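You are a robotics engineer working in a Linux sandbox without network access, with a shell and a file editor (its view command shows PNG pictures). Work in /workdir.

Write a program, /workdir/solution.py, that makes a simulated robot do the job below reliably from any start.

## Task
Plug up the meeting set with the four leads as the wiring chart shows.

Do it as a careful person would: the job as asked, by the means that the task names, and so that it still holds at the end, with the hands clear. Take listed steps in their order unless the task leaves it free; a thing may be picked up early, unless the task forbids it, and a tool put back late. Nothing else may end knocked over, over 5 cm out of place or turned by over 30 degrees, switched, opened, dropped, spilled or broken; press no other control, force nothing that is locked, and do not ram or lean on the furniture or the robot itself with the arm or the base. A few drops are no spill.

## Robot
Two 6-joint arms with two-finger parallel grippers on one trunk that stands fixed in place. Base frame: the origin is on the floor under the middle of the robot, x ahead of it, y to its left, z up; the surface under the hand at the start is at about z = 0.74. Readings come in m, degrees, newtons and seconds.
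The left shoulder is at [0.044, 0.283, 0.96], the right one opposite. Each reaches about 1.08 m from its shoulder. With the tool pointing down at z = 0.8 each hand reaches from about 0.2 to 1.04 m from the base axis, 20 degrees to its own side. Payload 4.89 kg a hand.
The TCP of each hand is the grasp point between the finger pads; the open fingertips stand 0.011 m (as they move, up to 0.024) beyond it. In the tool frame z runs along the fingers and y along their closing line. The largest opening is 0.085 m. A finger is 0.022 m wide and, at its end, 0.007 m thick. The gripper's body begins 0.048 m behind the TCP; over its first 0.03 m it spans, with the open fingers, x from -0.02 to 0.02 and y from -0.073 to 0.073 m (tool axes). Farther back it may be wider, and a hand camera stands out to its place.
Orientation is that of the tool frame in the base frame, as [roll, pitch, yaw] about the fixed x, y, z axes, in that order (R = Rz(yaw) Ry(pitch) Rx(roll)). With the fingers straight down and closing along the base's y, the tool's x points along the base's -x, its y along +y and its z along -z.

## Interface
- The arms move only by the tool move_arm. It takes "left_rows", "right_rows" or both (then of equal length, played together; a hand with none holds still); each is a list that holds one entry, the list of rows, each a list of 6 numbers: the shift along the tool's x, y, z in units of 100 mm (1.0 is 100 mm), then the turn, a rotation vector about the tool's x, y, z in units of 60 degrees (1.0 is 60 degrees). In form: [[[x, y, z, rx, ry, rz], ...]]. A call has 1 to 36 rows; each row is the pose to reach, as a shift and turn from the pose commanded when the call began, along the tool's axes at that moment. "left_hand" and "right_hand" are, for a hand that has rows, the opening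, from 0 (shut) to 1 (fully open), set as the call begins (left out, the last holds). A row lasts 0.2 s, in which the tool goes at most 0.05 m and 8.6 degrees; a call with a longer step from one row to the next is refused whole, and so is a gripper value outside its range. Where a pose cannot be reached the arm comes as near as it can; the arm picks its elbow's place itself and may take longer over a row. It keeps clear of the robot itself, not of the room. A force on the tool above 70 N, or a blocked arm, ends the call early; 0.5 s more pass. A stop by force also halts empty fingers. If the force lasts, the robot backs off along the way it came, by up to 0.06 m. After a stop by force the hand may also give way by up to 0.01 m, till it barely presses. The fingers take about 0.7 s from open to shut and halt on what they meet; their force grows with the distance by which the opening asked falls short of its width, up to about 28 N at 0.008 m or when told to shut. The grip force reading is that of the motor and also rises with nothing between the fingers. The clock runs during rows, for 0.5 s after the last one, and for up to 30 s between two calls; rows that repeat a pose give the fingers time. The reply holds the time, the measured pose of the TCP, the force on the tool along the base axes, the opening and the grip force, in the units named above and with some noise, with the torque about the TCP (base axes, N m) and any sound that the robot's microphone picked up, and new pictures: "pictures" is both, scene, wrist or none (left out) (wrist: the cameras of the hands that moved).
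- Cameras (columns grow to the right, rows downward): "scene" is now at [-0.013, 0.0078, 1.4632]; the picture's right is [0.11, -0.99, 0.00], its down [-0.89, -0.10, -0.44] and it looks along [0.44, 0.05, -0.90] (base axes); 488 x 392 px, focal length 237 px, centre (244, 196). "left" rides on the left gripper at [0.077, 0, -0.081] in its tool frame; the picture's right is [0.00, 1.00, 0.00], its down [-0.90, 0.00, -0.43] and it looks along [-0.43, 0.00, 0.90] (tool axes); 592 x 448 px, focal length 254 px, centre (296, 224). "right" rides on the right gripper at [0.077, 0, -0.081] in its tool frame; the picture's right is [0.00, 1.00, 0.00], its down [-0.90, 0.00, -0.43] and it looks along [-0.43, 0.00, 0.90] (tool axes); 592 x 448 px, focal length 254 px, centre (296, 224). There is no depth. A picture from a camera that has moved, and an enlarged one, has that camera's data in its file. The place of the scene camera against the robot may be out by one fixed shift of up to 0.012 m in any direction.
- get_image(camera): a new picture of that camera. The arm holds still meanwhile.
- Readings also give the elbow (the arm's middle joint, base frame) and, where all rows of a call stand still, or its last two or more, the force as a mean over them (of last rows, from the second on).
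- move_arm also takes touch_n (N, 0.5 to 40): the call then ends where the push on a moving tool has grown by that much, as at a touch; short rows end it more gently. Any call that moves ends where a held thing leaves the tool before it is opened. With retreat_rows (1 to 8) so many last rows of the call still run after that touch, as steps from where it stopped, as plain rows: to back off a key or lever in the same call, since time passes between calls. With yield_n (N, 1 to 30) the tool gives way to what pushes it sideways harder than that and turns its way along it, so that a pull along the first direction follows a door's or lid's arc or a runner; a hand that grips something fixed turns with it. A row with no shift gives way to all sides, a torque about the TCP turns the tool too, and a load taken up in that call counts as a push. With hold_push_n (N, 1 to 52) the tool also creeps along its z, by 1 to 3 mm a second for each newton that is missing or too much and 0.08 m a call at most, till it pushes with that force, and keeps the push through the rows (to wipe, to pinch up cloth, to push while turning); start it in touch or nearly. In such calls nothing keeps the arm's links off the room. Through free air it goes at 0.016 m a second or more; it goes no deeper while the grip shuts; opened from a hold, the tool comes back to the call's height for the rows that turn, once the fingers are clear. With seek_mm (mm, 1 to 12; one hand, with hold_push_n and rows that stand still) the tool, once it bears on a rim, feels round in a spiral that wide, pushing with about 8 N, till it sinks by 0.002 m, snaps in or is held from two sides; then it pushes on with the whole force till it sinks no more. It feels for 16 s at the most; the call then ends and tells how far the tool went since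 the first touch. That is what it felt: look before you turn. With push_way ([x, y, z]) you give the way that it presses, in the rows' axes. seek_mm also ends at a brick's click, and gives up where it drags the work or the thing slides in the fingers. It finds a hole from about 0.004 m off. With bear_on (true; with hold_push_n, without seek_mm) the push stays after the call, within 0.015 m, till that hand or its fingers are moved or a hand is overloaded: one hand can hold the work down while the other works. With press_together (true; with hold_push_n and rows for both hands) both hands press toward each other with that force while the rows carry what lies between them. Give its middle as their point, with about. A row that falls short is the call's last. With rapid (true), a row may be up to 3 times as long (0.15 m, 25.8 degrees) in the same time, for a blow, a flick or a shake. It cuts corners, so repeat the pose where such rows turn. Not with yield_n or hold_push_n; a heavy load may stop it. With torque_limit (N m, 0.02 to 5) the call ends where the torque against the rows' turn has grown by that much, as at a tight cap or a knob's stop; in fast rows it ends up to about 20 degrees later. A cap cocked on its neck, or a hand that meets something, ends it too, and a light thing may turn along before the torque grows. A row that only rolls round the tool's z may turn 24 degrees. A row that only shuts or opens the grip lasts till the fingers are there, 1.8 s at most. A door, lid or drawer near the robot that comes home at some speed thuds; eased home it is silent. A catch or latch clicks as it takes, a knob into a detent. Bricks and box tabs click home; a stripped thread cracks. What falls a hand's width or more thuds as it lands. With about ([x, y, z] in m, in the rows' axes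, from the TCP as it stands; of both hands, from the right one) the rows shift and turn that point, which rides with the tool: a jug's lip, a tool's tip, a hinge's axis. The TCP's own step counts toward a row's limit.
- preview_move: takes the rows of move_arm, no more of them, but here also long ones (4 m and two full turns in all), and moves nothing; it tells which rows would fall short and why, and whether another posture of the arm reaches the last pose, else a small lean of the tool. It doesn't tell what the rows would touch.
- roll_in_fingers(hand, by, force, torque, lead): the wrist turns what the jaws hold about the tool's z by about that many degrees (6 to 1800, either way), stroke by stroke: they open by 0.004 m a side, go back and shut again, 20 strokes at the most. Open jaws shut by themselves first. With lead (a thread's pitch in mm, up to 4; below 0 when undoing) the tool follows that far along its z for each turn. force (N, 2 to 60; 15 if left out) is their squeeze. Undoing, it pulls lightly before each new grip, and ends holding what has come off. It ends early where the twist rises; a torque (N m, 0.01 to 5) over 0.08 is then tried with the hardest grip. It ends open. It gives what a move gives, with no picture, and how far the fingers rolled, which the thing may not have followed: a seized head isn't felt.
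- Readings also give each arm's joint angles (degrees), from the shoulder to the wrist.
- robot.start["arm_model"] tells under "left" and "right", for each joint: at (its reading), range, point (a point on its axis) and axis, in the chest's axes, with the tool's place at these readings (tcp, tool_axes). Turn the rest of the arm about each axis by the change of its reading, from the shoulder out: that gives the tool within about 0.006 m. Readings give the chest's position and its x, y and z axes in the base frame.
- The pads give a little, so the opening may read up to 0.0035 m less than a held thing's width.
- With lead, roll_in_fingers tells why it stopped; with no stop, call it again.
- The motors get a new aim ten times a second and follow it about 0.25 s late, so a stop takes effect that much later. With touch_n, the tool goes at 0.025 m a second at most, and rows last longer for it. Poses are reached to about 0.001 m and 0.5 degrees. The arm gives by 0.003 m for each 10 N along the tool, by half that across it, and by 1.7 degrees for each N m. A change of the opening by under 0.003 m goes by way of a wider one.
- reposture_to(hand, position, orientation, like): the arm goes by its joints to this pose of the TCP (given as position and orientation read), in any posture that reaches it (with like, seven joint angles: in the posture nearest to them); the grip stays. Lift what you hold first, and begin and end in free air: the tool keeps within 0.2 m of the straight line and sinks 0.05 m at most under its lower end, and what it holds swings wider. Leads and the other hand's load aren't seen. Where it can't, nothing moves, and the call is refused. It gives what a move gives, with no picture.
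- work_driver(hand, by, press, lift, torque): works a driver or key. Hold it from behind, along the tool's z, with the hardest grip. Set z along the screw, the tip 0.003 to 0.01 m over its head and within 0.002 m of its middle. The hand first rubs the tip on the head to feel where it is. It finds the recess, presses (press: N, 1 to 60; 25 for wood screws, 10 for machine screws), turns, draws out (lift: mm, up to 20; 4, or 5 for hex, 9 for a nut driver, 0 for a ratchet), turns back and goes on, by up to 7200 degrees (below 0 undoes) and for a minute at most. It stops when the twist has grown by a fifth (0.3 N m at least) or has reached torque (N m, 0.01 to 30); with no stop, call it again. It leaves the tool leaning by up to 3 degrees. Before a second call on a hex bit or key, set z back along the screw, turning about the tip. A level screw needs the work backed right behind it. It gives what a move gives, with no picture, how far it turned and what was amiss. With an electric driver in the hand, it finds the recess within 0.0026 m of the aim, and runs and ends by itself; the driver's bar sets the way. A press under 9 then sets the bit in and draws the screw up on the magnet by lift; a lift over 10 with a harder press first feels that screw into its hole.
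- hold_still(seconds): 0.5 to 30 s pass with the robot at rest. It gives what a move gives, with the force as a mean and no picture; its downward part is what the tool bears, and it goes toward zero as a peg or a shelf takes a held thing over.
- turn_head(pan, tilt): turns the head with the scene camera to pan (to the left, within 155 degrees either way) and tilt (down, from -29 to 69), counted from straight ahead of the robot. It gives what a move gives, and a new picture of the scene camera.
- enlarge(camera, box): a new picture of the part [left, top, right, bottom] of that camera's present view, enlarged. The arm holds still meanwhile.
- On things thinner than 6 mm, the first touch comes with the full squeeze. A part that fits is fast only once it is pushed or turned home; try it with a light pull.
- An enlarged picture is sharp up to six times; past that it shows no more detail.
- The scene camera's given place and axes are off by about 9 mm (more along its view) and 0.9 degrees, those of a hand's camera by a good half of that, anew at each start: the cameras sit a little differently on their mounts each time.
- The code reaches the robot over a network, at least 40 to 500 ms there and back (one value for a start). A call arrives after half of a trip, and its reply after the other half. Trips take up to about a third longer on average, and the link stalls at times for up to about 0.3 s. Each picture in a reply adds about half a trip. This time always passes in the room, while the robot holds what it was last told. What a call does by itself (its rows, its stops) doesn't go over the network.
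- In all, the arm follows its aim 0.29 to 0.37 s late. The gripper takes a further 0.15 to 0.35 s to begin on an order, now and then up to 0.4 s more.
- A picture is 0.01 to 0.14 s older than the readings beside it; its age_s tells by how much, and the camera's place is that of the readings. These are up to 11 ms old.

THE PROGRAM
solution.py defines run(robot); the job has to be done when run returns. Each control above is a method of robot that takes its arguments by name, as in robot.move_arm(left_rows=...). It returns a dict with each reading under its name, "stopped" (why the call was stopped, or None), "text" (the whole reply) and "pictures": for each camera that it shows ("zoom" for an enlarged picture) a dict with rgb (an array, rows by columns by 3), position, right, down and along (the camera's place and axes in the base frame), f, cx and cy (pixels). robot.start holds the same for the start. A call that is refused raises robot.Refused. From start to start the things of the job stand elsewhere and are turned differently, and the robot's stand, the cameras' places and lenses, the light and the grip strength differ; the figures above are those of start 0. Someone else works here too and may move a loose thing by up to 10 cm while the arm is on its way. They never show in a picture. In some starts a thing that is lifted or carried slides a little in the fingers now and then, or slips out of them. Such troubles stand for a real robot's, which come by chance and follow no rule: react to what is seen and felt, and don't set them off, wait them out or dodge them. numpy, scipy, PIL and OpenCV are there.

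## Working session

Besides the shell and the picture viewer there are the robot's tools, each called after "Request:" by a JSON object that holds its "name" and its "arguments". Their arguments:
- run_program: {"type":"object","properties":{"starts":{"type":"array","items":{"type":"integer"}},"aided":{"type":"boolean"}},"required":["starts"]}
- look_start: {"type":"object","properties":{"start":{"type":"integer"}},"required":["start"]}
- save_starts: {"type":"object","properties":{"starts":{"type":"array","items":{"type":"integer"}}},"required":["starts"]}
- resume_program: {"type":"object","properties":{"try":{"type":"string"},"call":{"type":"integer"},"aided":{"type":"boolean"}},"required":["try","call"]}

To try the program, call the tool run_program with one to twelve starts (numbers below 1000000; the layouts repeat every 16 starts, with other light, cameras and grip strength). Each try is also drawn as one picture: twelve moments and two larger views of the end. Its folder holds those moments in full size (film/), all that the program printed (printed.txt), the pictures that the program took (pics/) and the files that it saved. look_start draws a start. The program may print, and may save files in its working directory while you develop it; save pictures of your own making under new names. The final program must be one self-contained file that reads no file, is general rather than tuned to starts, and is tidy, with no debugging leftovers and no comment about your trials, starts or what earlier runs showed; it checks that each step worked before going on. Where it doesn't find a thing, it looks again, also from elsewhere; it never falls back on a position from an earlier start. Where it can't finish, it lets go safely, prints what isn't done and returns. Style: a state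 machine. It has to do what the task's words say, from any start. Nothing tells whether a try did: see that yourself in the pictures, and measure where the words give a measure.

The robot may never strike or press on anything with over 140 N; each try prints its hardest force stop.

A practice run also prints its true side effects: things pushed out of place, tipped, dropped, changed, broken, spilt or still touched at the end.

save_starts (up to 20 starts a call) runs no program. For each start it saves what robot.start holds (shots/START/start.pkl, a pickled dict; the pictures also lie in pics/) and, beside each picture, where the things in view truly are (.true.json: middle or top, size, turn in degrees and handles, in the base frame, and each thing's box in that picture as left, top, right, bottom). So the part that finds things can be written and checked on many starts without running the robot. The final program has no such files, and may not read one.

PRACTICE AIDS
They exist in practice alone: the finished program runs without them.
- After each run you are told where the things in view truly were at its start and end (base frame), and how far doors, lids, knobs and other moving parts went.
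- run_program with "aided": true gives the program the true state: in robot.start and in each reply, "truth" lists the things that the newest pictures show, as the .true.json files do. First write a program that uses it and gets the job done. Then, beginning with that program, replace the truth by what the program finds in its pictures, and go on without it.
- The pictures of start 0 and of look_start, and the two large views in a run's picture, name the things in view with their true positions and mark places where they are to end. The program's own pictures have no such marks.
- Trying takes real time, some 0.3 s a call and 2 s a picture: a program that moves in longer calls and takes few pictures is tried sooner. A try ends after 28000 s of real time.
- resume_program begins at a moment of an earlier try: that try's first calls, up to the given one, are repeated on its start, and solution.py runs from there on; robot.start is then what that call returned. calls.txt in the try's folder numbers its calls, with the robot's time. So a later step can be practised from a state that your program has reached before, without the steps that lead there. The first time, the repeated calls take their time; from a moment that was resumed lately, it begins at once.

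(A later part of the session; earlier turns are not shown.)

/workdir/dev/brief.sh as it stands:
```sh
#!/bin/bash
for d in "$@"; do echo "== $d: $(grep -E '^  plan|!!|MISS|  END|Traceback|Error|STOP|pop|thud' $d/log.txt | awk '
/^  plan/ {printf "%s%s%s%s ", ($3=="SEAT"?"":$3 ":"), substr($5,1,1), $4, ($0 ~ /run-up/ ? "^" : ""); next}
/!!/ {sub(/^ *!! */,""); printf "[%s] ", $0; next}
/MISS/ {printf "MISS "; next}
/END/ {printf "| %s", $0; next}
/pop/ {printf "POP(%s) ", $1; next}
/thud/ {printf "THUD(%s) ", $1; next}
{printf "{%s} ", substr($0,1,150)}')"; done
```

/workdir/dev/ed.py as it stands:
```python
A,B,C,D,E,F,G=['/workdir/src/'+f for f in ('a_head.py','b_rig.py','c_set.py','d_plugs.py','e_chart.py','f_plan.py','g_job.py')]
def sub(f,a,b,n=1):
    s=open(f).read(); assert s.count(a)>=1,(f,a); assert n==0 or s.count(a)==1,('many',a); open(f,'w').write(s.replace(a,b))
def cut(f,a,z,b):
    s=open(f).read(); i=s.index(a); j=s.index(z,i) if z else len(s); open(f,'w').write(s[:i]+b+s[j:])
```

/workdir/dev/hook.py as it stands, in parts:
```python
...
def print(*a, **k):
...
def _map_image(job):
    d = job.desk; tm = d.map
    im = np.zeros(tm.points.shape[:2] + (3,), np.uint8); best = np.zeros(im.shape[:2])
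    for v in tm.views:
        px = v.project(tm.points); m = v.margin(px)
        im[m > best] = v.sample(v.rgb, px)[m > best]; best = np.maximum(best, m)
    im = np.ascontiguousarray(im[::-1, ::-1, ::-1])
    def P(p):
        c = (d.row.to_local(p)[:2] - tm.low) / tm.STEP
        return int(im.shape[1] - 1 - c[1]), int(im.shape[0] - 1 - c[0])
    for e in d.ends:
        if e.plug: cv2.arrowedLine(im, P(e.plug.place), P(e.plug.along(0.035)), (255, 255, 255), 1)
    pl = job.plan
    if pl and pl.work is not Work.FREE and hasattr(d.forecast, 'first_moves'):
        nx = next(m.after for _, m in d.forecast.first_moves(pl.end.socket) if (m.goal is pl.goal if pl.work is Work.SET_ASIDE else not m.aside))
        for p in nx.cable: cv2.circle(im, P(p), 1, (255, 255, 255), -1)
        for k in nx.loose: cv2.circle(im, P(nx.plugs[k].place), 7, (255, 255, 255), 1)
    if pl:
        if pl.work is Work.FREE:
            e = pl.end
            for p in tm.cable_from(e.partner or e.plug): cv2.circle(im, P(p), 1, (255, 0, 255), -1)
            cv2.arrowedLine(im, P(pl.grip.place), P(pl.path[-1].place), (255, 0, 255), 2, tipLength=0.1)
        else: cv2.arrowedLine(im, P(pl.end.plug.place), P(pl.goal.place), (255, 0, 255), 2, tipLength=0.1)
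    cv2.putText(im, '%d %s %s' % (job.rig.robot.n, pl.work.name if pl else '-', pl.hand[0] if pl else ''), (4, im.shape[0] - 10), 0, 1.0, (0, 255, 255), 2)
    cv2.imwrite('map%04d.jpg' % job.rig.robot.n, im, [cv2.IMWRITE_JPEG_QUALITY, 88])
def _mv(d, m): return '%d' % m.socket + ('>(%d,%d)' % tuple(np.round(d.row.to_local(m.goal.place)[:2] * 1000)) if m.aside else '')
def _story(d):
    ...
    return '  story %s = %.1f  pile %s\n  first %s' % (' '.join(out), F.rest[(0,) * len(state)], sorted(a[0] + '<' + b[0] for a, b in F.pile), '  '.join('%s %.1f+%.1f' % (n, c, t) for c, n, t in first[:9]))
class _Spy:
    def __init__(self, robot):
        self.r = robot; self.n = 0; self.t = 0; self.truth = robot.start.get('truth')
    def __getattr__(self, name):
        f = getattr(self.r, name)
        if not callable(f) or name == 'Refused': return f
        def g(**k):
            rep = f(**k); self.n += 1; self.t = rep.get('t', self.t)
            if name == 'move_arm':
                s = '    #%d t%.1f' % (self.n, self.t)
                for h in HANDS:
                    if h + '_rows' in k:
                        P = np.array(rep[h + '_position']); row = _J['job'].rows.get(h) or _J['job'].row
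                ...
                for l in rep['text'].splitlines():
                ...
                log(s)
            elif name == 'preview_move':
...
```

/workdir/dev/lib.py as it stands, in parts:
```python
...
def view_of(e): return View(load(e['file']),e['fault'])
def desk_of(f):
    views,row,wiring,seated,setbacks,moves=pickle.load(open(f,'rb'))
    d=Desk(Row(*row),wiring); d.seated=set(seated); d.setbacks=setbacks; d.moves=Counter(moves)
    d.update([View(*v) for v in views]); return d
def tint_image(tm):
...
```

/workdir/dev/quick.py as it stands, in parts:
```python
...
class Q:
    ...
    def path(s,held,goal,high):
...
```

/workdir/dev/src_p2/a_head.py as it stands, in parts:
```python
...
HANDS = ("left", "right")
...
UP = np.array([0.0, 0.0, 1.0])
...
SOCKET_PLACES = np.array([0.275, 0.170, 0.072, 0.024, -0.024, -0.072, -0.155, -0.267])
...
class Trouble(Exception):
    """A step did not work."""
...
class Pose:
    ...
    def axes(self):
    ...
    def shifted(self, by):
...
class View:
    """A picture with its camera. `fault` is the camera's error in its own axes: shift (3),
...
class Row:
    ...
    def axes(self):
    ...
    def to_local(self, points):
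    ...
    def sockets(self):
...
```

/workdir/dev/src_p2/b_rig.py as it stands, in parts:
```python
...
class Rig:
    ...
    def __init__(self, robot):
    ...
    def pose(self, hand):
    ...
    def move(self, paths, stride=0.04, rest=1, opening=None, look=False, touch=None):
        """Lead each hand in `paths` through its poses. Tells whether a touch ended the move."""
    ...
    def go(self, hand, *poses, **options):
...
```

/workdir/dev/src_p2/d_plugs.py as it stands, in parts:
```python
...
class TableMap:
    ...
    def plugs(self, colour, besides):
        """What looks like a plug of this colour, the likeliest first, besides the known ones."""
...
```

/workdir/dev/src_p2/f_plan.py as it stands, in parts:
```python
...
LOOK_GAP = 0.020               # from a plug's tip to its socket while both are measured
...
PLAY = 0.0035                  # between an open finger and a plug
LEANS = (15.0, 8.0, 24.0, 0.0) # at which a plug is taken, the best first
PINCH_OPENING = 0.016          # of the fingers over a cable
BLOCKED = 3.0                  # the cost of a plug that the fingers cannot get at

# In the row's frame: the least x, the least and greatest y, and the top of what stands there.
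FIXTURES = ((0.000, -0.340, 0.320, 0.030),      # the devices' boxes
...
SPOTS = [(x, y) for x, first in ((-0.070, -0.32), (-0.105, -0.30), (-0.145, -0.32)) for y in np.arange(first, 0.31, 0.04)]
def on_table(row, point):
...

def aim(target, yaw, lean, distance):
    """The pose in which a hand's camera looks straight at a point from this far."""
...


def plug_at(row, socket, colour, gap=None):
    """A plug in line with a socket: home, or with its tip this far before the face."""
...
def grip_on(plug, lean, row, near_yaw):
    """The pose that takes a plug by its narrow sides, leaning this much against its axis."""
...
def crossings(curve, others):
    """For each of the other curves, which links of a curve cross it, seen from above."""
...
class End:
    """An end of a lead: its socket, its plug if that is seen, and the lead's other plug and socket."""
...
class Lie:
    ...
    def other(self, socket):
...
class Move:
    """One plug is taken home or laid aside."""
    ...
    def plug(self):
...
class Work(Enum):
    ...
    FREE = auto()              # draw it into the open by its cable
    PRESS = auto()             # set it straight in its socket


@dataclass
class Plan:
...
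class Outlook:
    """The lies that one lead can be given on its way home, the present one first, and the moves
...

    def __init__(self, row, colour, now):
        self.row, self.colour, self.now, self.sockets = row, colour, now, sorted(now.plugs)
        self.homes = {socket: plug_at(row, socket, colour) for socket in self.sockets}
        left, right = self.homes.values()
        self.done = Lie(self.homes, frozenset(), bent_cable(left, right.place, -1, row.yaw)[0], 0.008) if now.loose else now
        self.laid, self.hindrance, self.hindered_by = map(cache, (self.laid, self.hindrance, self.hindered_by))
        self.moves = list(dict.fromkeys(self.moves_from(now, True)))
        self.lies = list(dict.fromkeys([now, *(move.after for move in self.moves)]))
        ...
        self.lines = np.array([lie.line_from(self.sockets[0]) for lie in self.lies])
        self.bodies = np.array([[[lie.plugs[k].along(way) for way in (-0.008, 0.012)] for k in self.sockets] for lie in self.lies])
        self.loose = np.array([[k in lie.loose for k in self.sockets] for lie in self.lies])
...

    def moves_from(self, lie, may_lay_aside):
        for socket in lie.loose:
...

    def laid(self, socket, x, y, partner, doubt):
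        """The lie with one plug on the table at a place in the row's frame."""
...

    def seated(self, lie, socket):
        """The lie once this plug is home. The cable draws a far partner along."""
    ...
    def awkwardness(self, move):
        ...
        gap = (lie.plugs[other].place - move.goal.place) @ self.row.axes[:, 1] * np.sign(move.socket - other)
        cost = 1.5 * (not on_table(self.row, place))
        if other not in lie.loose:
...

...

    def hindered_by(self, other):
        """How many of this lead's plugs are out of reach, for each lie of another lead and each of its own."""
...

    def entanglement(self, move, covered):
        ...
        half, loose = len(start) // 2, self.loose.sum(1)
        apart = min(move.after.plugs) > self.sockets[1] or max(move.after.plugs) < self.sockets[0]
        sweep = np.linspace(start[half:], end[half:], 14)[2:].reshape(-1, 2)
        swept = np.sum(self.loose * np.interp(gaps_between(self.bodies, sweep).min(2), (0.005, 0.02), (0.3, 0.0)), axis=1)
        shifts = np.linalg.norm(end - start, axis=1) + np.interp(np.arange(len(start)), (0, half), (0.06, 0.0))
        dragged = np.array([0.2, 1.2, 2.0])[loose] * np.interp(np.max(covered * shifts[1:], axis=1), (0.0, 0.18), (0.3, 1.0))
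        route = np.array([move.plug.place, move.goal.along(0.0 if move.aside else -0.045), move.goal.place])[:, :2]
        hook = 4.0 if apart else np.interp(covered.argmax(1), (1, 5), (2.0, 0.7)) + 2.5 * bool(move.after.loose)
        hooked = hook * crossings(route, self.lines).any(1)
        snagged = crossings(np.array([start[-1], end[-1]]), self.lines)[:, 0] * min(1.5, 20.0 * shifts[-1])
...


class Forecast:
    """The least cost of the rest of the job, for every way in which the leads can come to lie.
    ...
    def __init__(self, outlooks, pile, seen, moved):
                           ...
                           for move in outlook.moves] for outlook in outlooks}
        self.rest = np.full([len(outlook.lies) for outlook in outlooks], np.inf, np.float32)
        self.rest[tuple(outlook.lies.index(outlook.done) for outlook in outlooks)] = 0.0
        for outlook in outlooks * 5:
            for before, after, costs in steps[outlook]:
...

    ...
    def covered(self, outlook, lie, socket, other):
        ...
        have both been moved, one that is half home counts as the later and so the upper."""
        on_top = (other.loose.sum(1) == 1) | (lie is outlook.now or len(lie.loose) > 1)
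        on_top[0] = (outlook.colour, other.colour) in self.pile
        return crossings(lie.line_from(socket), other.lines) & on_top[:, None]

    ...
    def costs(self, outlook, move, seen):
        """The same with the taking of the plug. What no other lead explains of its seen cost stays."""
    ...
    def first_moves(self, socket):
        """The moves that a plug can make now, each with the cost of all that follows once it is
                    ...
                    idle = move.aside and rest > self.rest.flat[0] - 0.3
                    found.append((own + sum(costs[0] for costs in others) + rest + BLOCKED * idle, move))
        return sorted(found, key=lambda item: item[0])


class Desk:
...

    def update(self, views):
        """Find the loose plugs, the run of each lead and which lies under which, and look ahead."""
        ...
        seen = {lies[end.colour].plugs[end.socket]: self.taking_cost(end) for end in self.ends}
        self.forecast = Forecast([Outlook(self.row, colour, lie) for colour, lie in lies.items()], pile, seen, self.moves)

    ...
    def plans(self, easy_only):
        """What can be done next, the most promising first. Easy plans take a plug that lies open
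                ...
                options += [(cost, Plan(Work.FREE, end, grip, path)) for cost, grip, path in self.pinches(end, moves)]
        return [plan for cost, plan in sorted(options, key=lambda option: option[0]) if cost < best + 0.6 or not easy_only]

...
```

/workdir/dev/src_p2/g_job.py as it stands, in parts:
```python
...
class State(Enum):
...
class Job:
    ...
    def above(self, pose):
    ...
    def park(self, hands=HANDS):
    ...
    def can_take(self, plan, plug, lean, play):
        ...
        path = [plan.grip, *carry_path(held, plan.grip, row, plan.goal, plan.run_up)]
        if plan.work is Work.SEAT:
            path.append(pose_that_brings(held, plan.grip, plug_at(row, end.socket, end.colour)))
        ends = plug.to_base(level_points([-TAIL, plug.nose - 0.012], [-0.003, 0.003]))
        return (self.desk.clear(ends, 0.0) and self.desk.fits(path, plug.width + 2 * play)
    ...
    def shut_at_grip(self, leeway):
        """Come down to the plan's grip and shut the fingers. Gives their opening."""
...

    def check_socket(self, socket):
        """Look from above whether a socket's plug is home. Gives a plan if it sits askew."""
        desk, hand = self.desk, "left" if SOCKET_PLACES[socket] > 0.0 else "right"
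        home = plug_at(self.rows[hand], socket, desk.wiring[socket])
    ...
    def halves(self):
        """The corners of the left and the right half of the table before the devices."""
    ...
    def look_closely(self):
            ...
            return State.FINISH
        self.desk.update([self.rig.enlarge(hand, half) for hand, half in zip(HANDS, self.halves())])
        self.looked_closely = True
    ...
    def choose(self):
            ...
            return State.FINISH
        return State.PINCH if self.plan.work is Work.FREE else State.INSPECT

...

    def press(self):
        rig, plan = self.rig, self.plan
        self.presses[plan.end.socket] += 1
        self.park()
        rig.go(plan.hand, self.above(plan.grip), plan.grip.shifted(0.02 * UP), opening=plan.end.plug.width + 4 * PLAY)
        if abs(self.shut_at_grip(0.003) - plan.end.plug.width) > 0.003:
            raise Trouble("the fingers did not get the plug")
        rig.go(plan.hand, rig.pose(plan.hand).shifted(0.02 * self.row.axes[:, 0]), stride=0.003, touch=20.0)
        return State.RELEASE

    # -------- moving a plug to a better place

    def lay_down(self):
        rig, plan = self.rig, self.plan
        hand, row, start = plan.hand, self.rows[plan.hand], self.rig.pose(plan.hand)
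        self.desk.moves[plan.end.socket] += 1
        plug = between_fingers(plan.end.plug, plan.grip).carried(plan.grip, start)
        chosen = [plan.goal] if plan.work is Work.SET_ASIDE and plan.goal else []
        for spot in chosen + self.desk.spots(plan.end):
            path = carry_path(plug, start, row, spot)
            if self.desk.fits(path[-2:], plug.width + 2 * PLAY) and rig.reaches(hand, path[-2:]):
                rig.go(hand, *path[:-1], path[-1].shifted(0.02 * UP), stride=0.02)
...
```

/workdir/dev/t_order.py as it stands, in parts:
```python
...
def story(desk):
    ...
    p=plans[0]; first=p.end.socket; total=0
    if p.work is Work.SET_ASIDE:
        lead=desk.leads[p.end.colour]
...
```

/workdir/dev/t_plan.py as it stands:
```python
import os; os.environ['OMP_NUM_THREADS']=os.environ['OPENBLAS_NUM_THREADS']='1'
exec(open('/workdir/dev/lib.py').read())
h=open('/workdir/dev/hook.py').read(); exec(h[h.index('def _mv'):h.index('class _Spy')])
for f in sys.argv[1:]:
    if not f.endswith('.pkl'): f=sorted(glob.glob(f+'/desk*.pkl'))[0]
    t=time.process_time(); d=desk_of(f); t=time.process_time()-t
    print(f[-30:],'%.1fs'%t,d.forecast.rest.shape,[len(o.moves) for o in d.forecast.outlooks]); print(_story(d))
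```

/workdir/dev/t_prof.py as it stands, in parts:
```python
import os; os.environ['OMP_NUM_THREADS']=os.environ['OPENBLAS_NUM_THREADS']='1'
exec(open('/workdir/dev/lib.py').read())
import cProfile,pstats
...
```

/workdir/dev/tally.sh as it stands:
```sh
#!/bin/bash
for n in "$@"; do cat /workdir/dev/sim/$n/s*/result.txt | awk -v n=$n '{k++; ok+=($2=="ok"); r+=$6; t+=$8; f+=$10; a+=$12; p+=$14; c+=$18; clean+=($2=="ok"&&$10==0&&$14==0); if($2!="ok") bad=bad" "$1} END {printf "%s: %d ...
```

View /workdir/dev/m.png

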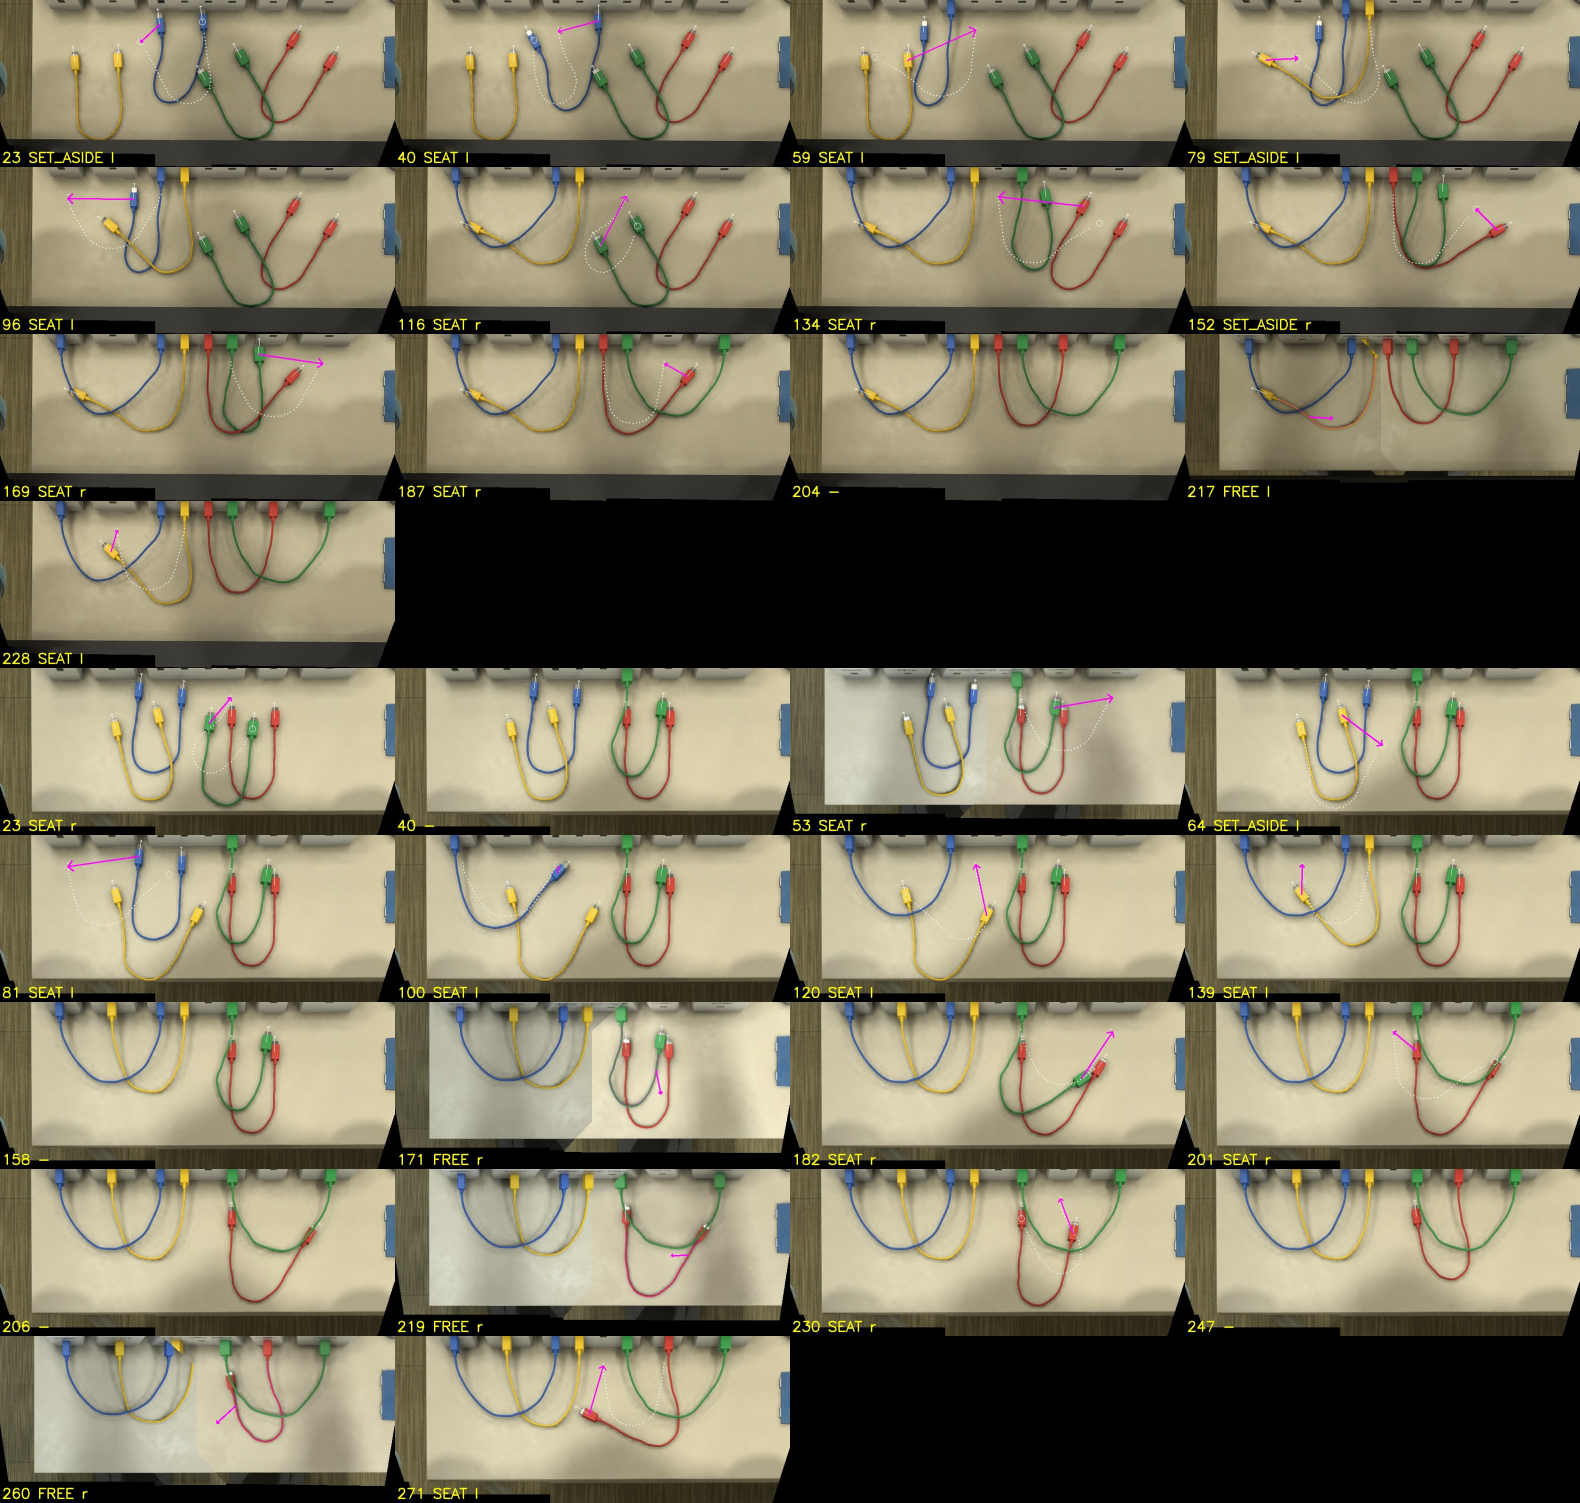

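```bash
cd /workdir && pkill -f dev/sim.py; python3 - <<'E'
import sys; sys.path.insert(0,'dev')
from ed import *
sub(F,'''        self.bodies = np.array(''','''        ahead = 0.3 * row.axes[:2, 0]
        self.fences = np.concatenate([self.lines[:, :1] + ahead, self.lines, self.lines[:, -1:] + ahead], axis=1)
        self.bodies = np.array(''')
sub(F,"hooked = hook * crossings(route, self.lines).any(1)","hooked = hook * crossings(route, self.fences).any(1)")
sub(F,'''        apart = min(move.after.plugs) > self.sockets[1] or max(move.after.plugs) < self.sockets[0]
''','''        apart = self.belongs_apart(move.after)
''')
sub(F,'''    def hindered_by(self, other):''','''    def belongs_apart(self, lie):
        """Whether another lead will not cross this one once both are home."""
        return min(lie.plugs) > self.sockets[1] or max(lie.plugs) < self.sockets[0]

    def hindered_by(self, other):''')
sub(F,'''        on_top = (other.loose.sum(1) == 1) | (lie is outlook.now or len(lie.loose) > 1)
        on_top[0] = (outlook.colour, other.colour) in self.pile
''','''        under = (outlook.colour, other.colour) in self.pile
        on_top = (other.loose.sum(1) == 1) | (under or other.belongs_apart(lie) or lie is outlook.now or len(lie.loose) > 1)
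        on_top[0] = under
''')
sub(F,"np.array([0.2, 1.2, 2.0])[loose]","np.array([0.2, 1.7, 2.0])[loose]")
E
python3 dev/t_plan.py $(for s in $(seq 0 15); do echo dev/first/L$s.pkl; done) runs/031_start73/desk00{22,39,56}.pkl | grep story | cut -c1-200
```

```text
  story 0>(-70,120):1.8 2:0.7 3:0.4 1:1.1 0:0.4 5:1.8 4:0.2 6:0.7 7:0.0 = 7.1  pile ['r<g']
  story 7>(-105,-100):0.9 5:1.5 0>(-70,120):0.9 2:0.8 4:0.3 6:0.9 7:0.2 3:0.2 1:1.0 0:0.4 = 7.2  pile ['b<g']
  story 0>(-70,120):1.9 2:0.7 3:0.3 1:0.8 0:0.4 5:1.7 4:0.2 6:0.7 7:0.0 = 6.8  pile []
  story 2:0.7 3:0.2 1:0.8 0:0.1 7>(-105,-100):1.3 5:1.5 4:0.6 6:0.7 7:0.0 = 5.9  pile []
  story 5:2.9 7:0.4 3>(-145,0):0.9 0:0.4 2:1.0 3:0.1 1:0.2 6:0.3 4:2.3 = 8.5  pile ['b<y', 'r<g']
  story 7>(-105,-100):0.8 5:1.5 4:0.3 6:0.7 7:0.0 3:0.4 1>(-145,80):2.9 0:0.2 2:0.2 1:0.4 = 7.5  pile ['b<y']
  story 5:0.5 4:0.2 6:1.9 7:1.7 0>(-70,120):1.2 2:0.7 3:0.2 1:0.9 0:0.4 = 7.9  pile []
  story 0>(-70,120):0.8 2:0.7 3:0.2 1:0.9 0:0.4 7>(-145,-200):0.9 5:0.0 4:1.1 6:1.5 7:0.0 = 6.6  pile []
  story 3>(-105,140):0.9 1:1.4 0:3.0 2:1.3 7>(-105,-100):1.0 5:1.7 3:1.0 4:0.2 6:0.7 7:0.0 = 11.2  pile ['g<b']
  story 0:4.5 2>(-70,200):3.0 7>(-105,-100):1.1 5:1.6 3>(-145,80):2.0 2:0.4 4:0.3 6:0.7 7:0.0 3:0.1 1:1.8 = 15.6  pile ['g<b']
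  story 7:0.3 5:0.0 6:0.5 4:0.1 0>(-70,120):1.1 2:0.7 3:0.2 1:1.1 0:0.4 = 4.3  pile []
  story 4>(-145,-80):0.8 7:2.8 5:0.8 2:0.8 3:0.2 1:1.0 0:0.9 4:0.6 6:0.1 = 8.0  pile ['b<g']
  story 7>(-105,-100):0.9 5:1.5 4:3.3 6:0.7 7:0.0 3>(-145,0):2.1 2:0.6 3:0.3 1:0.8 0:1.8 = 12.0  pile ['b<y', 'r<g']
  story 2:0.6 3:0.2 1:1.2 0:0.6 5:1.4 4:0.2 7:1.4 6:1.4 = 7.0  pile ['g<r']
  story 2:2.1 0:0.4 1:0.3 3:1.6 5>(-105,-60):1.1 4:0.0 6:0.7 5:1.6 7:1.6 = 9.4  pile ['y<b']
  story 5:1.4 4:0.2 6:0.8 7:0.1 3:0.2 1>(-145,120):1.0 0>(-105,220):1.6 1:0.0 2:0.4 0:0.0 = 5.7  pile []
  story 0:4.4 2>(-70,200):3.0 7>(-105,-100):1.1 5:1.6 3>(-145,80):2.1 2:0.4 4:0.3 6:0.7 7:0.0 3:0.1 1:1.8 = 15.5  pile ['g<b']
  story 2>(-145,-80):0.8 4>(-105,-140):0.9 6:2.0 7:2.7 5:1.2 2:2.1 4:0.3 3:0.2 1:0.7 0:0.0 = 10.9  pile []
  story 2>(-145,-80):1.7 4>(-105,-140):0.9 6:2.0 7:2.7 5:1.2 2:2.2 4:0.3 3:0.2 1:0.7 0:0.0 = 11.8  pile ['g<b']
```

```bash
cd /workdir && rm -rf dev/src_p3 && cp -r src dev/src_p3 && (python3 dev/sim.py p3 dev/src_p3 9 25 41 57 73 89 8 24 40 1 11 1043 > /tmp/p3.log 2>&1; sort -n /tmp/p3.log; dev/tally.sh p3; dev/brief.sh dev/sim/p3/s{9,25,41,57,73,89} | sed 's/{[^}]*}//g; s/SET_ASIDE:/~/g')
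```

```text
Still running in the background as job /tmp/bash_jobs.1000/0377a12e5241 (pid 10640).
```

```bash
cd /workdir; cat /tmp/bash_jobs.1000/0377a12e5241/stdout | cut -c1-420; python3 dev/maps2.py p3/s25 p3/s57
```

```text
1 ok home 8 rounds 10 troubles 0 free 0 aside 2 pops 0 slips 0 cpu 66 steps 27174 
8 ok home 8 rounds 15 troubles 2 free 0 aside 4 pops 1 slips 0 cpu 132 steps 47986 
9 ok home 8 rounds 13 troubles 1 free 0 aside 5 pops 0 slips 1 cpu 101 steps 38619 
11 ok home 8 rounds 9 troubles 0 free 0 aside 1 pops 0 slips 0 cpu 62 steps 25323 
24 ok home 8 rounds 15 troubles 2 free 0 aside 4 pops 1 slips 1 cpu 110 steps 41806 
25 ok home 8 rounds 13 troubles 0 free 0 aside 5 pops 0 slips 0 cpu 103 steps 38123 
40 ok home 8 rounds 11 troubles 0 free 0 aside 3 pops 0 slips 0 cpu 75 steps 35500 
41 ok home 8 rounds 13 troubles 0 free 0 aside 5 pops 0 slips 0 cpu 90 steps 39042 
57 ok home 8 rounds 14 troubles 1 free 0 aside 5 pops 0 slips 1 cpu 86 steps 40327 
73 ok home 8 rounds 13 troubles 1 free 0 aside 5 pops 0 slips 1 cpu 90 steps 38016 
89 ok home 8 rounds 13 troubles 0 free 0 aside 5 pops 0 slips 0 cpu 85 steps 37702 
1043 ok home 8 rounds 17 troubles 2 free 1 aside 6 pops 0 slips 0 cpu 150 steps 42723 
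p3: 12/12 ok, clean 9, rounds 13.0 troubles 0.8 free 0.08 aside 4.17 pops 0.17 cpu 96  failed:
== dev/sim/p3/s9: b0 ~b2 ~b2 ~g7 g5 ~y3  [lay_down the held thing left the tool] b2 r4 ~r6 g7 r6 y3 y1 |   END [0, 1, 2, 3, 4, 5, 6, 7] rounds 13 troubles 1 calls 269 t 320
== dev/sim/p3/s25: b0 ~b2 ~b2 ~g7 g5 ~y3 b2 ~g7 r4 r6 g7 y3 y1 |   END [0, 1, 2, 3, 4, 5, 6, 7] rounds 13 troubles 0 calls 261 t 304
== dev/sim/p3/s41: b0 ~b2 ~b2 ~g7 g5 ~y3 b2 r4 ~r6 g7 r6 y3 y1 |   END [0, 1, 2, 3, 4, 5, 6, 7] rounds 13 troubles 0 calls 283 t 329
== dev/sim/p3/s57: b0 ~b2 ~b2 ~g7 g5 ~y3 b2 r4 ~r6 g7  [carry the held thing left the tool] g7 r6 y3 y1 |   END [0, 1, 2, 3, 4, 5, 6, 7] rounds 14 troubles 1 calls 285 t 335
== dev/sim/p3/s73: b0 ~b2  [lay_down the held thing left the tool] ~b2 ~g7 g5 ~y3 b2 r4 ~r6 g7 r6 y3 y1 |   END [0, 1, 2, 3, 4, 5, 6, 7] rounds 13 troubles 1 calls 269 t 321
== dev/sim/p3/s89: b0 ~b2 ~b2 ~g7 g5 ~y3 b2 r4 ~r6 g7 r6 y3 y1 |   END [0, 1, 2, 3, 4, 5, 6, 7] rounds 13 troubles 0 calls 261 t 302
```

```bash
cd /workdir; dev/brief.sh dev/sim/p3/s{8,24,40} | sed 's/{[^}]*}//g; s/SET_ASIDE:/~/g'; python3 dev/maps2.py p3/s8 p3/s25:0:140
```

```text
== dev/sim/p3/s8: ~y3 ~y1 b0 ~b2 r4 r6 ~g7 g5 y3 b2 y1 g7 [grasp something is under a finger] g7 POP(#253) MISS MISS MISS MISS [push the plug does not go home] r6 g7 |   END [0, 1, 2, 3, 4, 5, 6, 7] rounds 15 troubles 2 calls 359 t 392
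== dev/sim/p3/s24: ~y3 ~y1 b0 ~b2 r4 r6  [carry the held thing left the tool] r6 ~g7 g5 y3 b2 y1 g7 POP(#264) [grasp something is under a finger] g7 r6 |   END [0, 1, 2, 3, 4, 5, 6, 7] rounds 15 troubles 2 calls 321 t 363
== dev/sim/p3/s40: ~y3 ~y1 b0 ~b2 r4 r6 g7 g5 y3 b2 y1 |   END [0, 1, 2, 3, 4, 5, 6, 7] rounds 11 troubles 0 calls 239 t 296
```

View /workdir/dev/m.png

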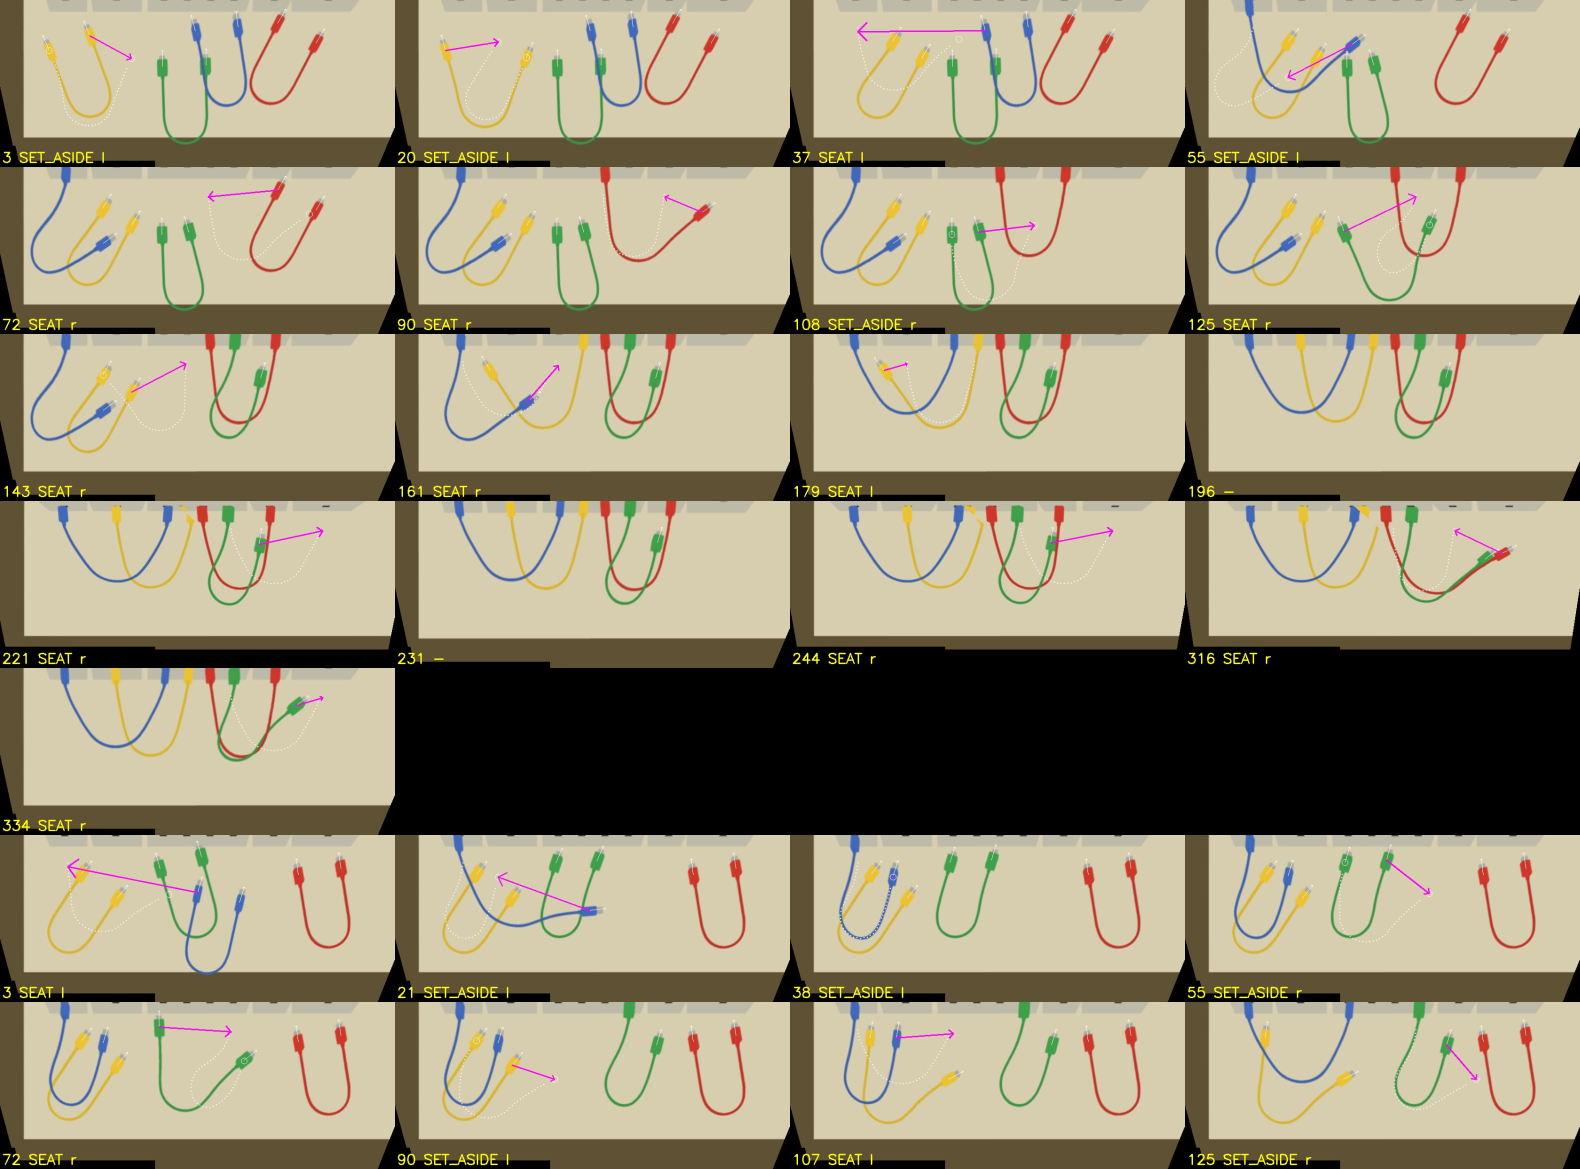

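```bash
cd /workdir && python3 - <<'E'
import sys; sys.path.insert(0,'dev')
from ed import *
sub(F,'''    def __init__(self, row, colour, now):
''','''    def __init__(self, row, colour, now, may_unplug):
''')
sub(F,"row.yaw)[0], 0.008) if now.loose else now\n","row.yaw)[0], 0.008)\n")
sub(F,"self.moves_from(now, True)","self.moves_from(now, self.sockets if may_unplug else ())")
cut(F,"    def moves_from(","    def laid(",'''    def moves_from(self, lie, unplug=(), may_lay_aside=True):
        for socket in lie.loose:
            after = self.seated(lie, socket)
            yield from self.moves_from(after, may_lay_aside=may_lay_aside)
            yield Move(socket, lie, after)
        for socket in lie.loose.union(unplug) if may_lay_aside else ():
            other = lie.other(socket)
            start, anchor = self.row.to_local([lie.plugs[socket].place, lie.plugs[other].place])[:, :2]
            partner, reach = (lie.plugs[other], 0.19) if other in lie.loose else (self.homes[other], 0.235)
            for spot in SPOTS:
                beside = (spot[1] - anchor[1]) * np.sign(other - socket) > 0.05
                if beside and np.linalg.norm(spot - anchor) < reach and np.linalg.norm(spot - start) > 0.02:
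                    after = self.laid(socket, *spot, partner, 0.008)
                    yield from self.moves_from(after, may_lay_aside=False)
                    yield Move(socket, lie, after)

''')
cut(F,"SPOTS = ","\n\n\n",'''SPOTS = np.array([(x, y) for x, first in ((-70, -320), (-105, -300), (-145, -320)) for y in range(first, 310, 40)]) / 1000''')
sub(F,"cost = 1.5 * (not on_table(self.row, place))","cost = 1.5 * (not on_table(self.row, place)) + UNPLUGGING * (move.socket not in lie.loose)")
sub(F,"# the cost of a plug that the fingers cannot get at\n","# the cost of a plug that the fingers cannot get at\nUNPLUGGING = 5.0               # and of taking one out of its socket again\n")
sub(F,'''        self.rest = np.full([len(outlook.lies) for outlook in outlooks], np.inf, np.float32)
        self.rest[tuple(outlook.lies.index(outlook.done) for outlook in outlooks)] = 0.0
''','''        self.rest = reduce(np.add.outer, [np.float32(np.where(outlook.loose.any(1), np.inf, 0.0)) for outlook in outlooks])
''')
sub(F,'''                    found.append((own + sum(costs[0] for costs in others) + rest + BLOCKED * idle, move))
''','''                    if socket in move.before.loose or not idle:
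                        found.append((own + sum(costs[0] for costs in others) + rest + BLOCKED * idle, move))
''')
sub(F,"def update(self, views):","def update(self, views, may_unplug=False):")
sub(F,"self.forecast = Forecast([Outlook(self.row, colour, lie) for colour, lie in lies.items()], pile, seen, self.moves)","outlooks = [Outlook(self.row, colour, lie, may_unplug) for colour, lie in lies.items()]\n        self.forecast = Forecast(outlooks, pile, seen, self.moves)")
sub(F,'''        return [plan for cost, plan in sorted(options''','''        options += [(cost, Plan(Work.UNPLUG, End(move.plug.colour, socket, move.plug), goal=move.goal))
                    for socket in self.seated for cost, move in self.forecast.first_moves(socket)]
        return [plan for cost, plan in sorted(options''')
sub(F,"    PRESS = auto()             # set it straight in its socket\n","    PRESS = auto()             # set it straight in its socket\n    UNPLUG = auto()            # take it out again to get at another\n")
sub(G,"    PRESS = auto()\n","    PRESS = auto()\n    UNPLUG = auto()\n")
sub(G,"for hand, half in zip(HANDS, self.halves())])","for hand, half in zip(HANDS, self.halves())], may_unplug=True)")
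sub(G,"        return State.PINCH if self.plan.work is Work.FREE else State.INSPECT","        return {Work.FREE: State.PINCH, Work.UNPLUG: State.UNPLUG}.get(self.plan.work, State.INSPECT)")
sub(G,'''        if plan.work is Work.SEAT:
            plan.goal = plug_at(self.row, end.socket, end.colour, LOOK_GAP)
''','''        if plan.work is Work.UNPLUG:
            plan.hand, plan.grip = hand_for(end.socket), grip_on(end.plug, LEANS[0], self.row, self.row.yaw)
            return True
        if plan.work is Work.SEAT:
            plan.goal = plug_at(self.row, end.socket, end.colour, LOOK_GAP)
''')
sub(G,'''desk, hand = self.desk, "left" if SOCKET_PLACES[socket] > 0.0 else "right"''','''desk, hand = self.desk, hand_for(socket)''')
sub(F,'''def aim(target''','''def hand_for(socket):
    return "left" if SOCKET_PLACES[socket] > 0.0 else "right"


def aim(target''')
cut(G,"    def press(self):","    def lay_down",'''    def press(self):
        rig, plan = self.rig, self.plan
        self.presses[plan.end.socket] += 1
        self.grip_in_socket()
        rig.go(plan.hand, rig.pose(plan.hand).shifted(0.02 * self.row.axes[:, 0]), stride=0.003, touch=20.0)
        return State.RELEASE

    # -------- moving a plug to a better place

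    def unplug(self):
        rig, plan = self.rig, self.plan
        self.grip_in_socket()
        self.held, self.in_doubt = (plan.end.plug, rig.pose(plan.hand)), True
        rig.go(plan.hand, plan.grip.shifted(-0.03 * self.row.axes[:, 0]), stride=0.003, touch=25.0)
        if np.linalg.norm(rig.pose(plan.hand).place - plan.grip.place) < 0.02:
            self.held = None
            raise Trouble("the plug does not come out")
        self.desk.seated.discard(plan.end.socket)
        return State.LAY_DOWN

''')
sub(G,'''    def check_socket(self''','''    def grip_in_socket(self):
        plan = self.plan
        self.park()
        self.rig.go(plan.hand, self.above(plan.grip), plan.grip.shifted(0.02 * UP), opening=plan.end.plug.width + 4 * PLAY)
        if abs(self.shut_at_grip(0.003) - plan.end.plug.width) > 0.003:
            raise Trouble("the fingers did not get the plug")

    def check_socket(self''')
sub(G,"chosen = [plan.goal] if plan.work is Work.SET_ASIDE and plan.goal else []","chosen = [plan.goal] if plan.goal and plan.work is not Work.SEAT else []")
sub('dev/hook.py',"(m.goal is pl.goal if pl.work is Work.SET_ASIDE else not m.aside)","(m.goal is pl.goal if pl.work is not Work.SEAT else not m.aside)")
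sub('dev/lib.py',"def desk_of(f):","def desk_of(f,unplug=False):")
sub('dev/lib.py',"d.update([View(*v) for v in views])","d.update([View(*v) for v in views],unplug)")
E
cat > dev/t_stuck.py <<'E'
import os; os.environ['OMP_NUM_THREADS']=os.environ['OPENBLAS_NUM_THREADS']='1'
exec(open('/workdir/dev/lib.py').read())
h=open('/workdir/dev/hook.py').read(); exec(h[h.index('def _mv'):h.index('class _Spy')])
for f in sys.argv[1:]:
    t=time.process_time(); d=desk_of(f,True); t=time.process_time()-t
    print(f[-30:],'%.1fs'%t,d.forecast.rest.shape,sorted(d.seated)); print(_story(d))
    print('  unplug',[(round(float(c),1),_mv(d,m)) for k in d.seated for c,m in d.forecast.first_moves(k)[:2]])
    print('  plans',[(p.work.name,p.end.socket) for p in d.plans(False)[:6]])
E
python3 dev/t_stuck.py $(ls dev/sim/p0/s2/desk*.pkl | tail -1) $(ls dev/sim/n0*/s1022/desk*.pkl | tail -1) $(ls dev/sim/p0/s9/desk02[0-1]*.pkl | head -1) $(ls dev/sim/p0/s1/desk02[5-6]*.pkl | head -1); cat src/b_rig.py | sed -n 1,139p
```

```text
dev/sim/p0/s2/desk0607.pkl 3.3s (26, 36, 28, 26) [0, 2, 3, 4, 5, 6, 7]
  story 1:3.0 7>(-70,-280):5.8 7:0.0 0>(-70,280):5.9 0:0.1 4>(-105,-20):6.1 4:0.1 = 3.0  pile ['b<y', 'r<g']
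  first 1 0.0+4.8
  unplug [(7.6, '0>(-70,280)'), (7.8, '0>(-105,260)'), (8.0, '3>(-70,160)'), (8.0, '3>(-105,140)')]
  plans [('SEAT', 1), ('SET_ASIDE', 1), ('SET_ASIDE', 1), ('SET_ASIDE', 1), ('SET_ASIDE', 1), ('SET_ASIDE', 1)]
dev/sim/n0/s1022/desk0602.pkl 3.3s (26, 36, 28, 26) [0, 2, 3, 4, 5, 6, 7]
  story 1:3.1 6>(-70,-160):5.8 6:0.0 7>(-70,-280):5.9 7:0.1 0>(-70,280):5.9 0:0.1 = 3.1  pile ['b<y', 'g<r', 'y<b']
  first 1 0.1+4.4
  unplug [(7.9, '0>(-70,280)'), (8.1, '0>(-105,260)')]
  plans [('SEAT', 1), ('SET_ASIDE', 1), ('SET_ASIDE', 1), ('SET_ASIDE', 1), ('SET_ASIDE', 1), ('UNPLUG', 0)]
dev/sim/p0/s9/desk0210.pkl 3.1s (26, 36, 28, 26) [0, 2, 3, 4, 5, 6, 7]
  story 1:3.0 5>(-70,-80):5.9 5:0.0 0>(-70,280):5.9 0:0.1 6>(-70,-160):5.9 6:0.1 = 3.0  pile ['b<y', 'r<g']
  first 1 0.0+4.2
  unplug [(7.7, '0>(-70,280)'), (7.8, '0>(-105,260)'), (8.6, '3>(-70,160)'), (8.7, '3>(-105,140)')]
  plans [('SEAT', 1), ('SET_ASIDE', 1), ('SET_ASIDE', 1), ('SET_ASIDE', 1), ('SET_ASIDE', 1), ('SET_ASIDE', 1)]
dev/sim/p0/s1/desk0258.pkl 3.0s (26, 28, 36, 26) [0, 1, 2, 3, 4, 5, 7]
  story 6:3.1 2>(-70,80):5.9 2:0.0 7>(-70,-280):5.9 7:0.1 1>(-70,200):5.9 1:0.1 = 3.1  pile ['g<r', 'r<g', 'y<b']
  first 6 0.1+4.4
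  unplug [(6.2, '4>(-105,-20)'), (6.3, '4>(-145,-40)')]
  plans [('FREE', 6), ('FREE', 6), ('FREE', 6), ('FREE', 6), ('FREE', 6), ('FREE', 6)]
# ---------------------------------------------------------------- arms and cameras

class Rig:
    """The robot's controls, in poses of the base frame."""

    def __init__(self, robot):
        self.robot = robot
        self.reading = robot.start
        self.yaw = dict.fromkeys(HANDS, 0.0)
        self.fault = {camera: np.zeros(7) for camera in (*HANDS, "scene")}
        self.latest = dict(robot.start["pictures"])
        self.sounds = []

    def call(self, control, **arguments):
        try:
            reply = getattr(self.robot, control)(**arguments)
        except self.robot.Refused as refusal:
            raise Trouble(f"{control} was refused: {refusal}") from refusal
        self.latest.update(reply.get("pictures") or {})
        self.sounds += [line for line in reply["text"].splitlines() if line.startswith("heard")]
        return reply

    def heard(self, sound):
        """Whether this sound has come since it was last asked about."""
        before = len(self.sounds)
        self.sounds = [line for line in self.sounds if sound not in line]
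        return len(self.sounds) < before

    def pose(self, hand):
        axes = Rotation.from_euler("xyz", self.reading[hand + "_orientation"], degrees=True).as_matrix()
        return Pose.from_axes(self.reading[hand + "_position"], axes, self.yaw[hand])

    def opening(self, hand):
        return self.reading[hand + "_gripper_width"]

    def stretch(self, hand, pose):
        """The level way from an arm's upright first axis to its wrist."""
        axis = self.robot.start["arm_model"][hand]["point"][0]
        return (pose.place - WRIST_BEHIND * pose.axes[:, 2] - axis) * [1.0, 1.0, 0.0]

    def steps(self, hand, start, poses, stride, swing):
        """Short steps through the poses that keep the wrist away from the arm's own axis."""
        steps = [start]
        for goal in poses:
            start = steps[-1]
            least = min(0.33, *(np.linalg.norm(self.stretch(hand, end)) for end in (start, goal)))
            for step in start.steps_to(goal, 0.95 * stride, swing):
                way = self.stretch(hand, step)
                steps += steps[-1].steps_to(step.shifted(way * max(0.0, least / np.linalg.norm(way) - 1.0)), stride, swing + 0.1)
        return steps[1:]

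    def rows(self, hand, poses):
        start = self.pose(hand)
        shifts = [start.axes.T @ (pose.place - start.place) * 10.0 for pose in poses]
        twists = [Rotation.from_matrix(start.axes.T @ pose.axes).as_rotvec(degrees=True) / 60.0 for pose in poses]
        return [np.hstack([shifts, twists]).tolist()]

    def move(self, paths, stride=0.04, rest=1, opening=None, look=False, touch=None):
        """Lead each hand in `paths` through its poses. Tells whether a touch ended the move."""
        steps = {hand: self.steps(hand, self.pose(hand), poses, stride, 8.0) for hand, poses in paths.items()}
        count = max(map(len, steps.values())) + rest
        steps = {hand: poses + poses[-1:] * (count - len(poses)) for hand, poses in steps.items()}
        wide_turn = any(np.ptp([pose.yaw for pose in poses]) > 150.0 for poses in steps.values())
        for part in np.array_split(np.arange(count), np.ceil(count / (20 if wide_turn else 32))):
            parts = {hand: self.pose(hand).steps_to(poses[part[0]], 0.048, 8.5) + poses[part[0] + 1:part[-1] + 1]
                     for hand, poses in steps.items()}
            longest = max(map(len, parts.values()))
            arguments = {hand + "_rows": self.rows(hand, poses + poses[-1:] * (longest - len(poses)))
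                         for hand, poses in parts.items()}
            if opening is not None:
                arguments.update({hand + "_hand": opening / FULL_OPENING for hand in paths})
            if look and part[-1] == count - 1:
                arguments["pictures"] = "wrist"
            if touch:
                arguments["touch_n"] = touch
            self.reading = self.call("move_arm", **arguments)
            for hand, poses in parts.items():
                self.yaw[hand] = poses[len(poses) // 2].yaw
                self.yaw[hand] = self.pose(hand).yaw
            stopped = self.reading["stopped"]
            if stopped and touch and "as was asked" in stopped:
                return True
            if stopped or "out of reach" in self.reading["text"]:
                raise Trouble(stopped or "the arm fell short")
        return False

    def go(self, hand, *poses, **options):
        return self.move({hand: list(poses)}, **options)

    def settle(self, hand, pose):
        """Go to a pose and take out what the arm stays short of it."""
        for _ in range(3):
            self.go(hand, pose, stride=0.01)
            if np.linalg.norm(self.pose(hand).place - pose.place) < 0.0009:
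                return

    def set_fingers(self, hand, opening):
        """Open or shut the fingers, and wait till they stand. Gives the opening."""
        for _ in range(3):
            self.go(hand, self.pose(hand), opening=opening, rest=3)
            if abs(self.opening(hand) - opening) < 0.002 or self.reading[hand + "_finger_force"] > 10.0:
                break
        return self.opening(hand)

    def reaches(self, hand, poses):
        if not all(0.30 < np.linalg.norm(self.stretch(hand, pose)) < 0.87 for pose in poses):
            return False
        steps = self.steps(hand, self.pose(hand), poses, 0.12, 45.0)
        try:
            return "fall short" not in self.call("preview_move", **{hand + "_rows": self.rows(hand, steps)})["text"]
        except Trouble:
            return False

    def reposture(self, hand, pose):
        """Go by the joints, to a posture like the one at the start."""
        self.reading = self.call("reposture_to", hand=hand, position=pose.place.tolist(),
                                 orientation=Rotation.from_matrix(pose.axes).as_euler("xyz", degrees=True).tolist(),
                                 like=list(self.robot.start[hand + "_joint angles"]))
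        self.yaw[hand] = pose.yaw

    def turn_head(self, pan, tilt):
        self.reading = self.call("turn_head", pan=pan, tilt=tilt)

    def view(self, camera):
        """The picture that the last looking move or head turn brought."""
        return View(self.latest[camera], self.fault[camera])

    def enlarge(self, camera, points):
        """An enlarged picture of these points of the base frame."""
        picture = self.latest[camera]
        if camera in HANDS:
            pose = self.pose(camera)
            right, down, along = (pose.axes @ CAMERA_AXES_ON_TOOL).T
            picture = {**picture, "right": right, "down": down, "along": along,
                       "position": pose.place + pose.axes @ CAMERA_ON_TOOL}
        box = View(picture, self.fault[camera]).box_round(points)
        return View(self.call("enlarge", camera=camera, box=box)["pictures"]["zoom"], self.fault[camera])
```

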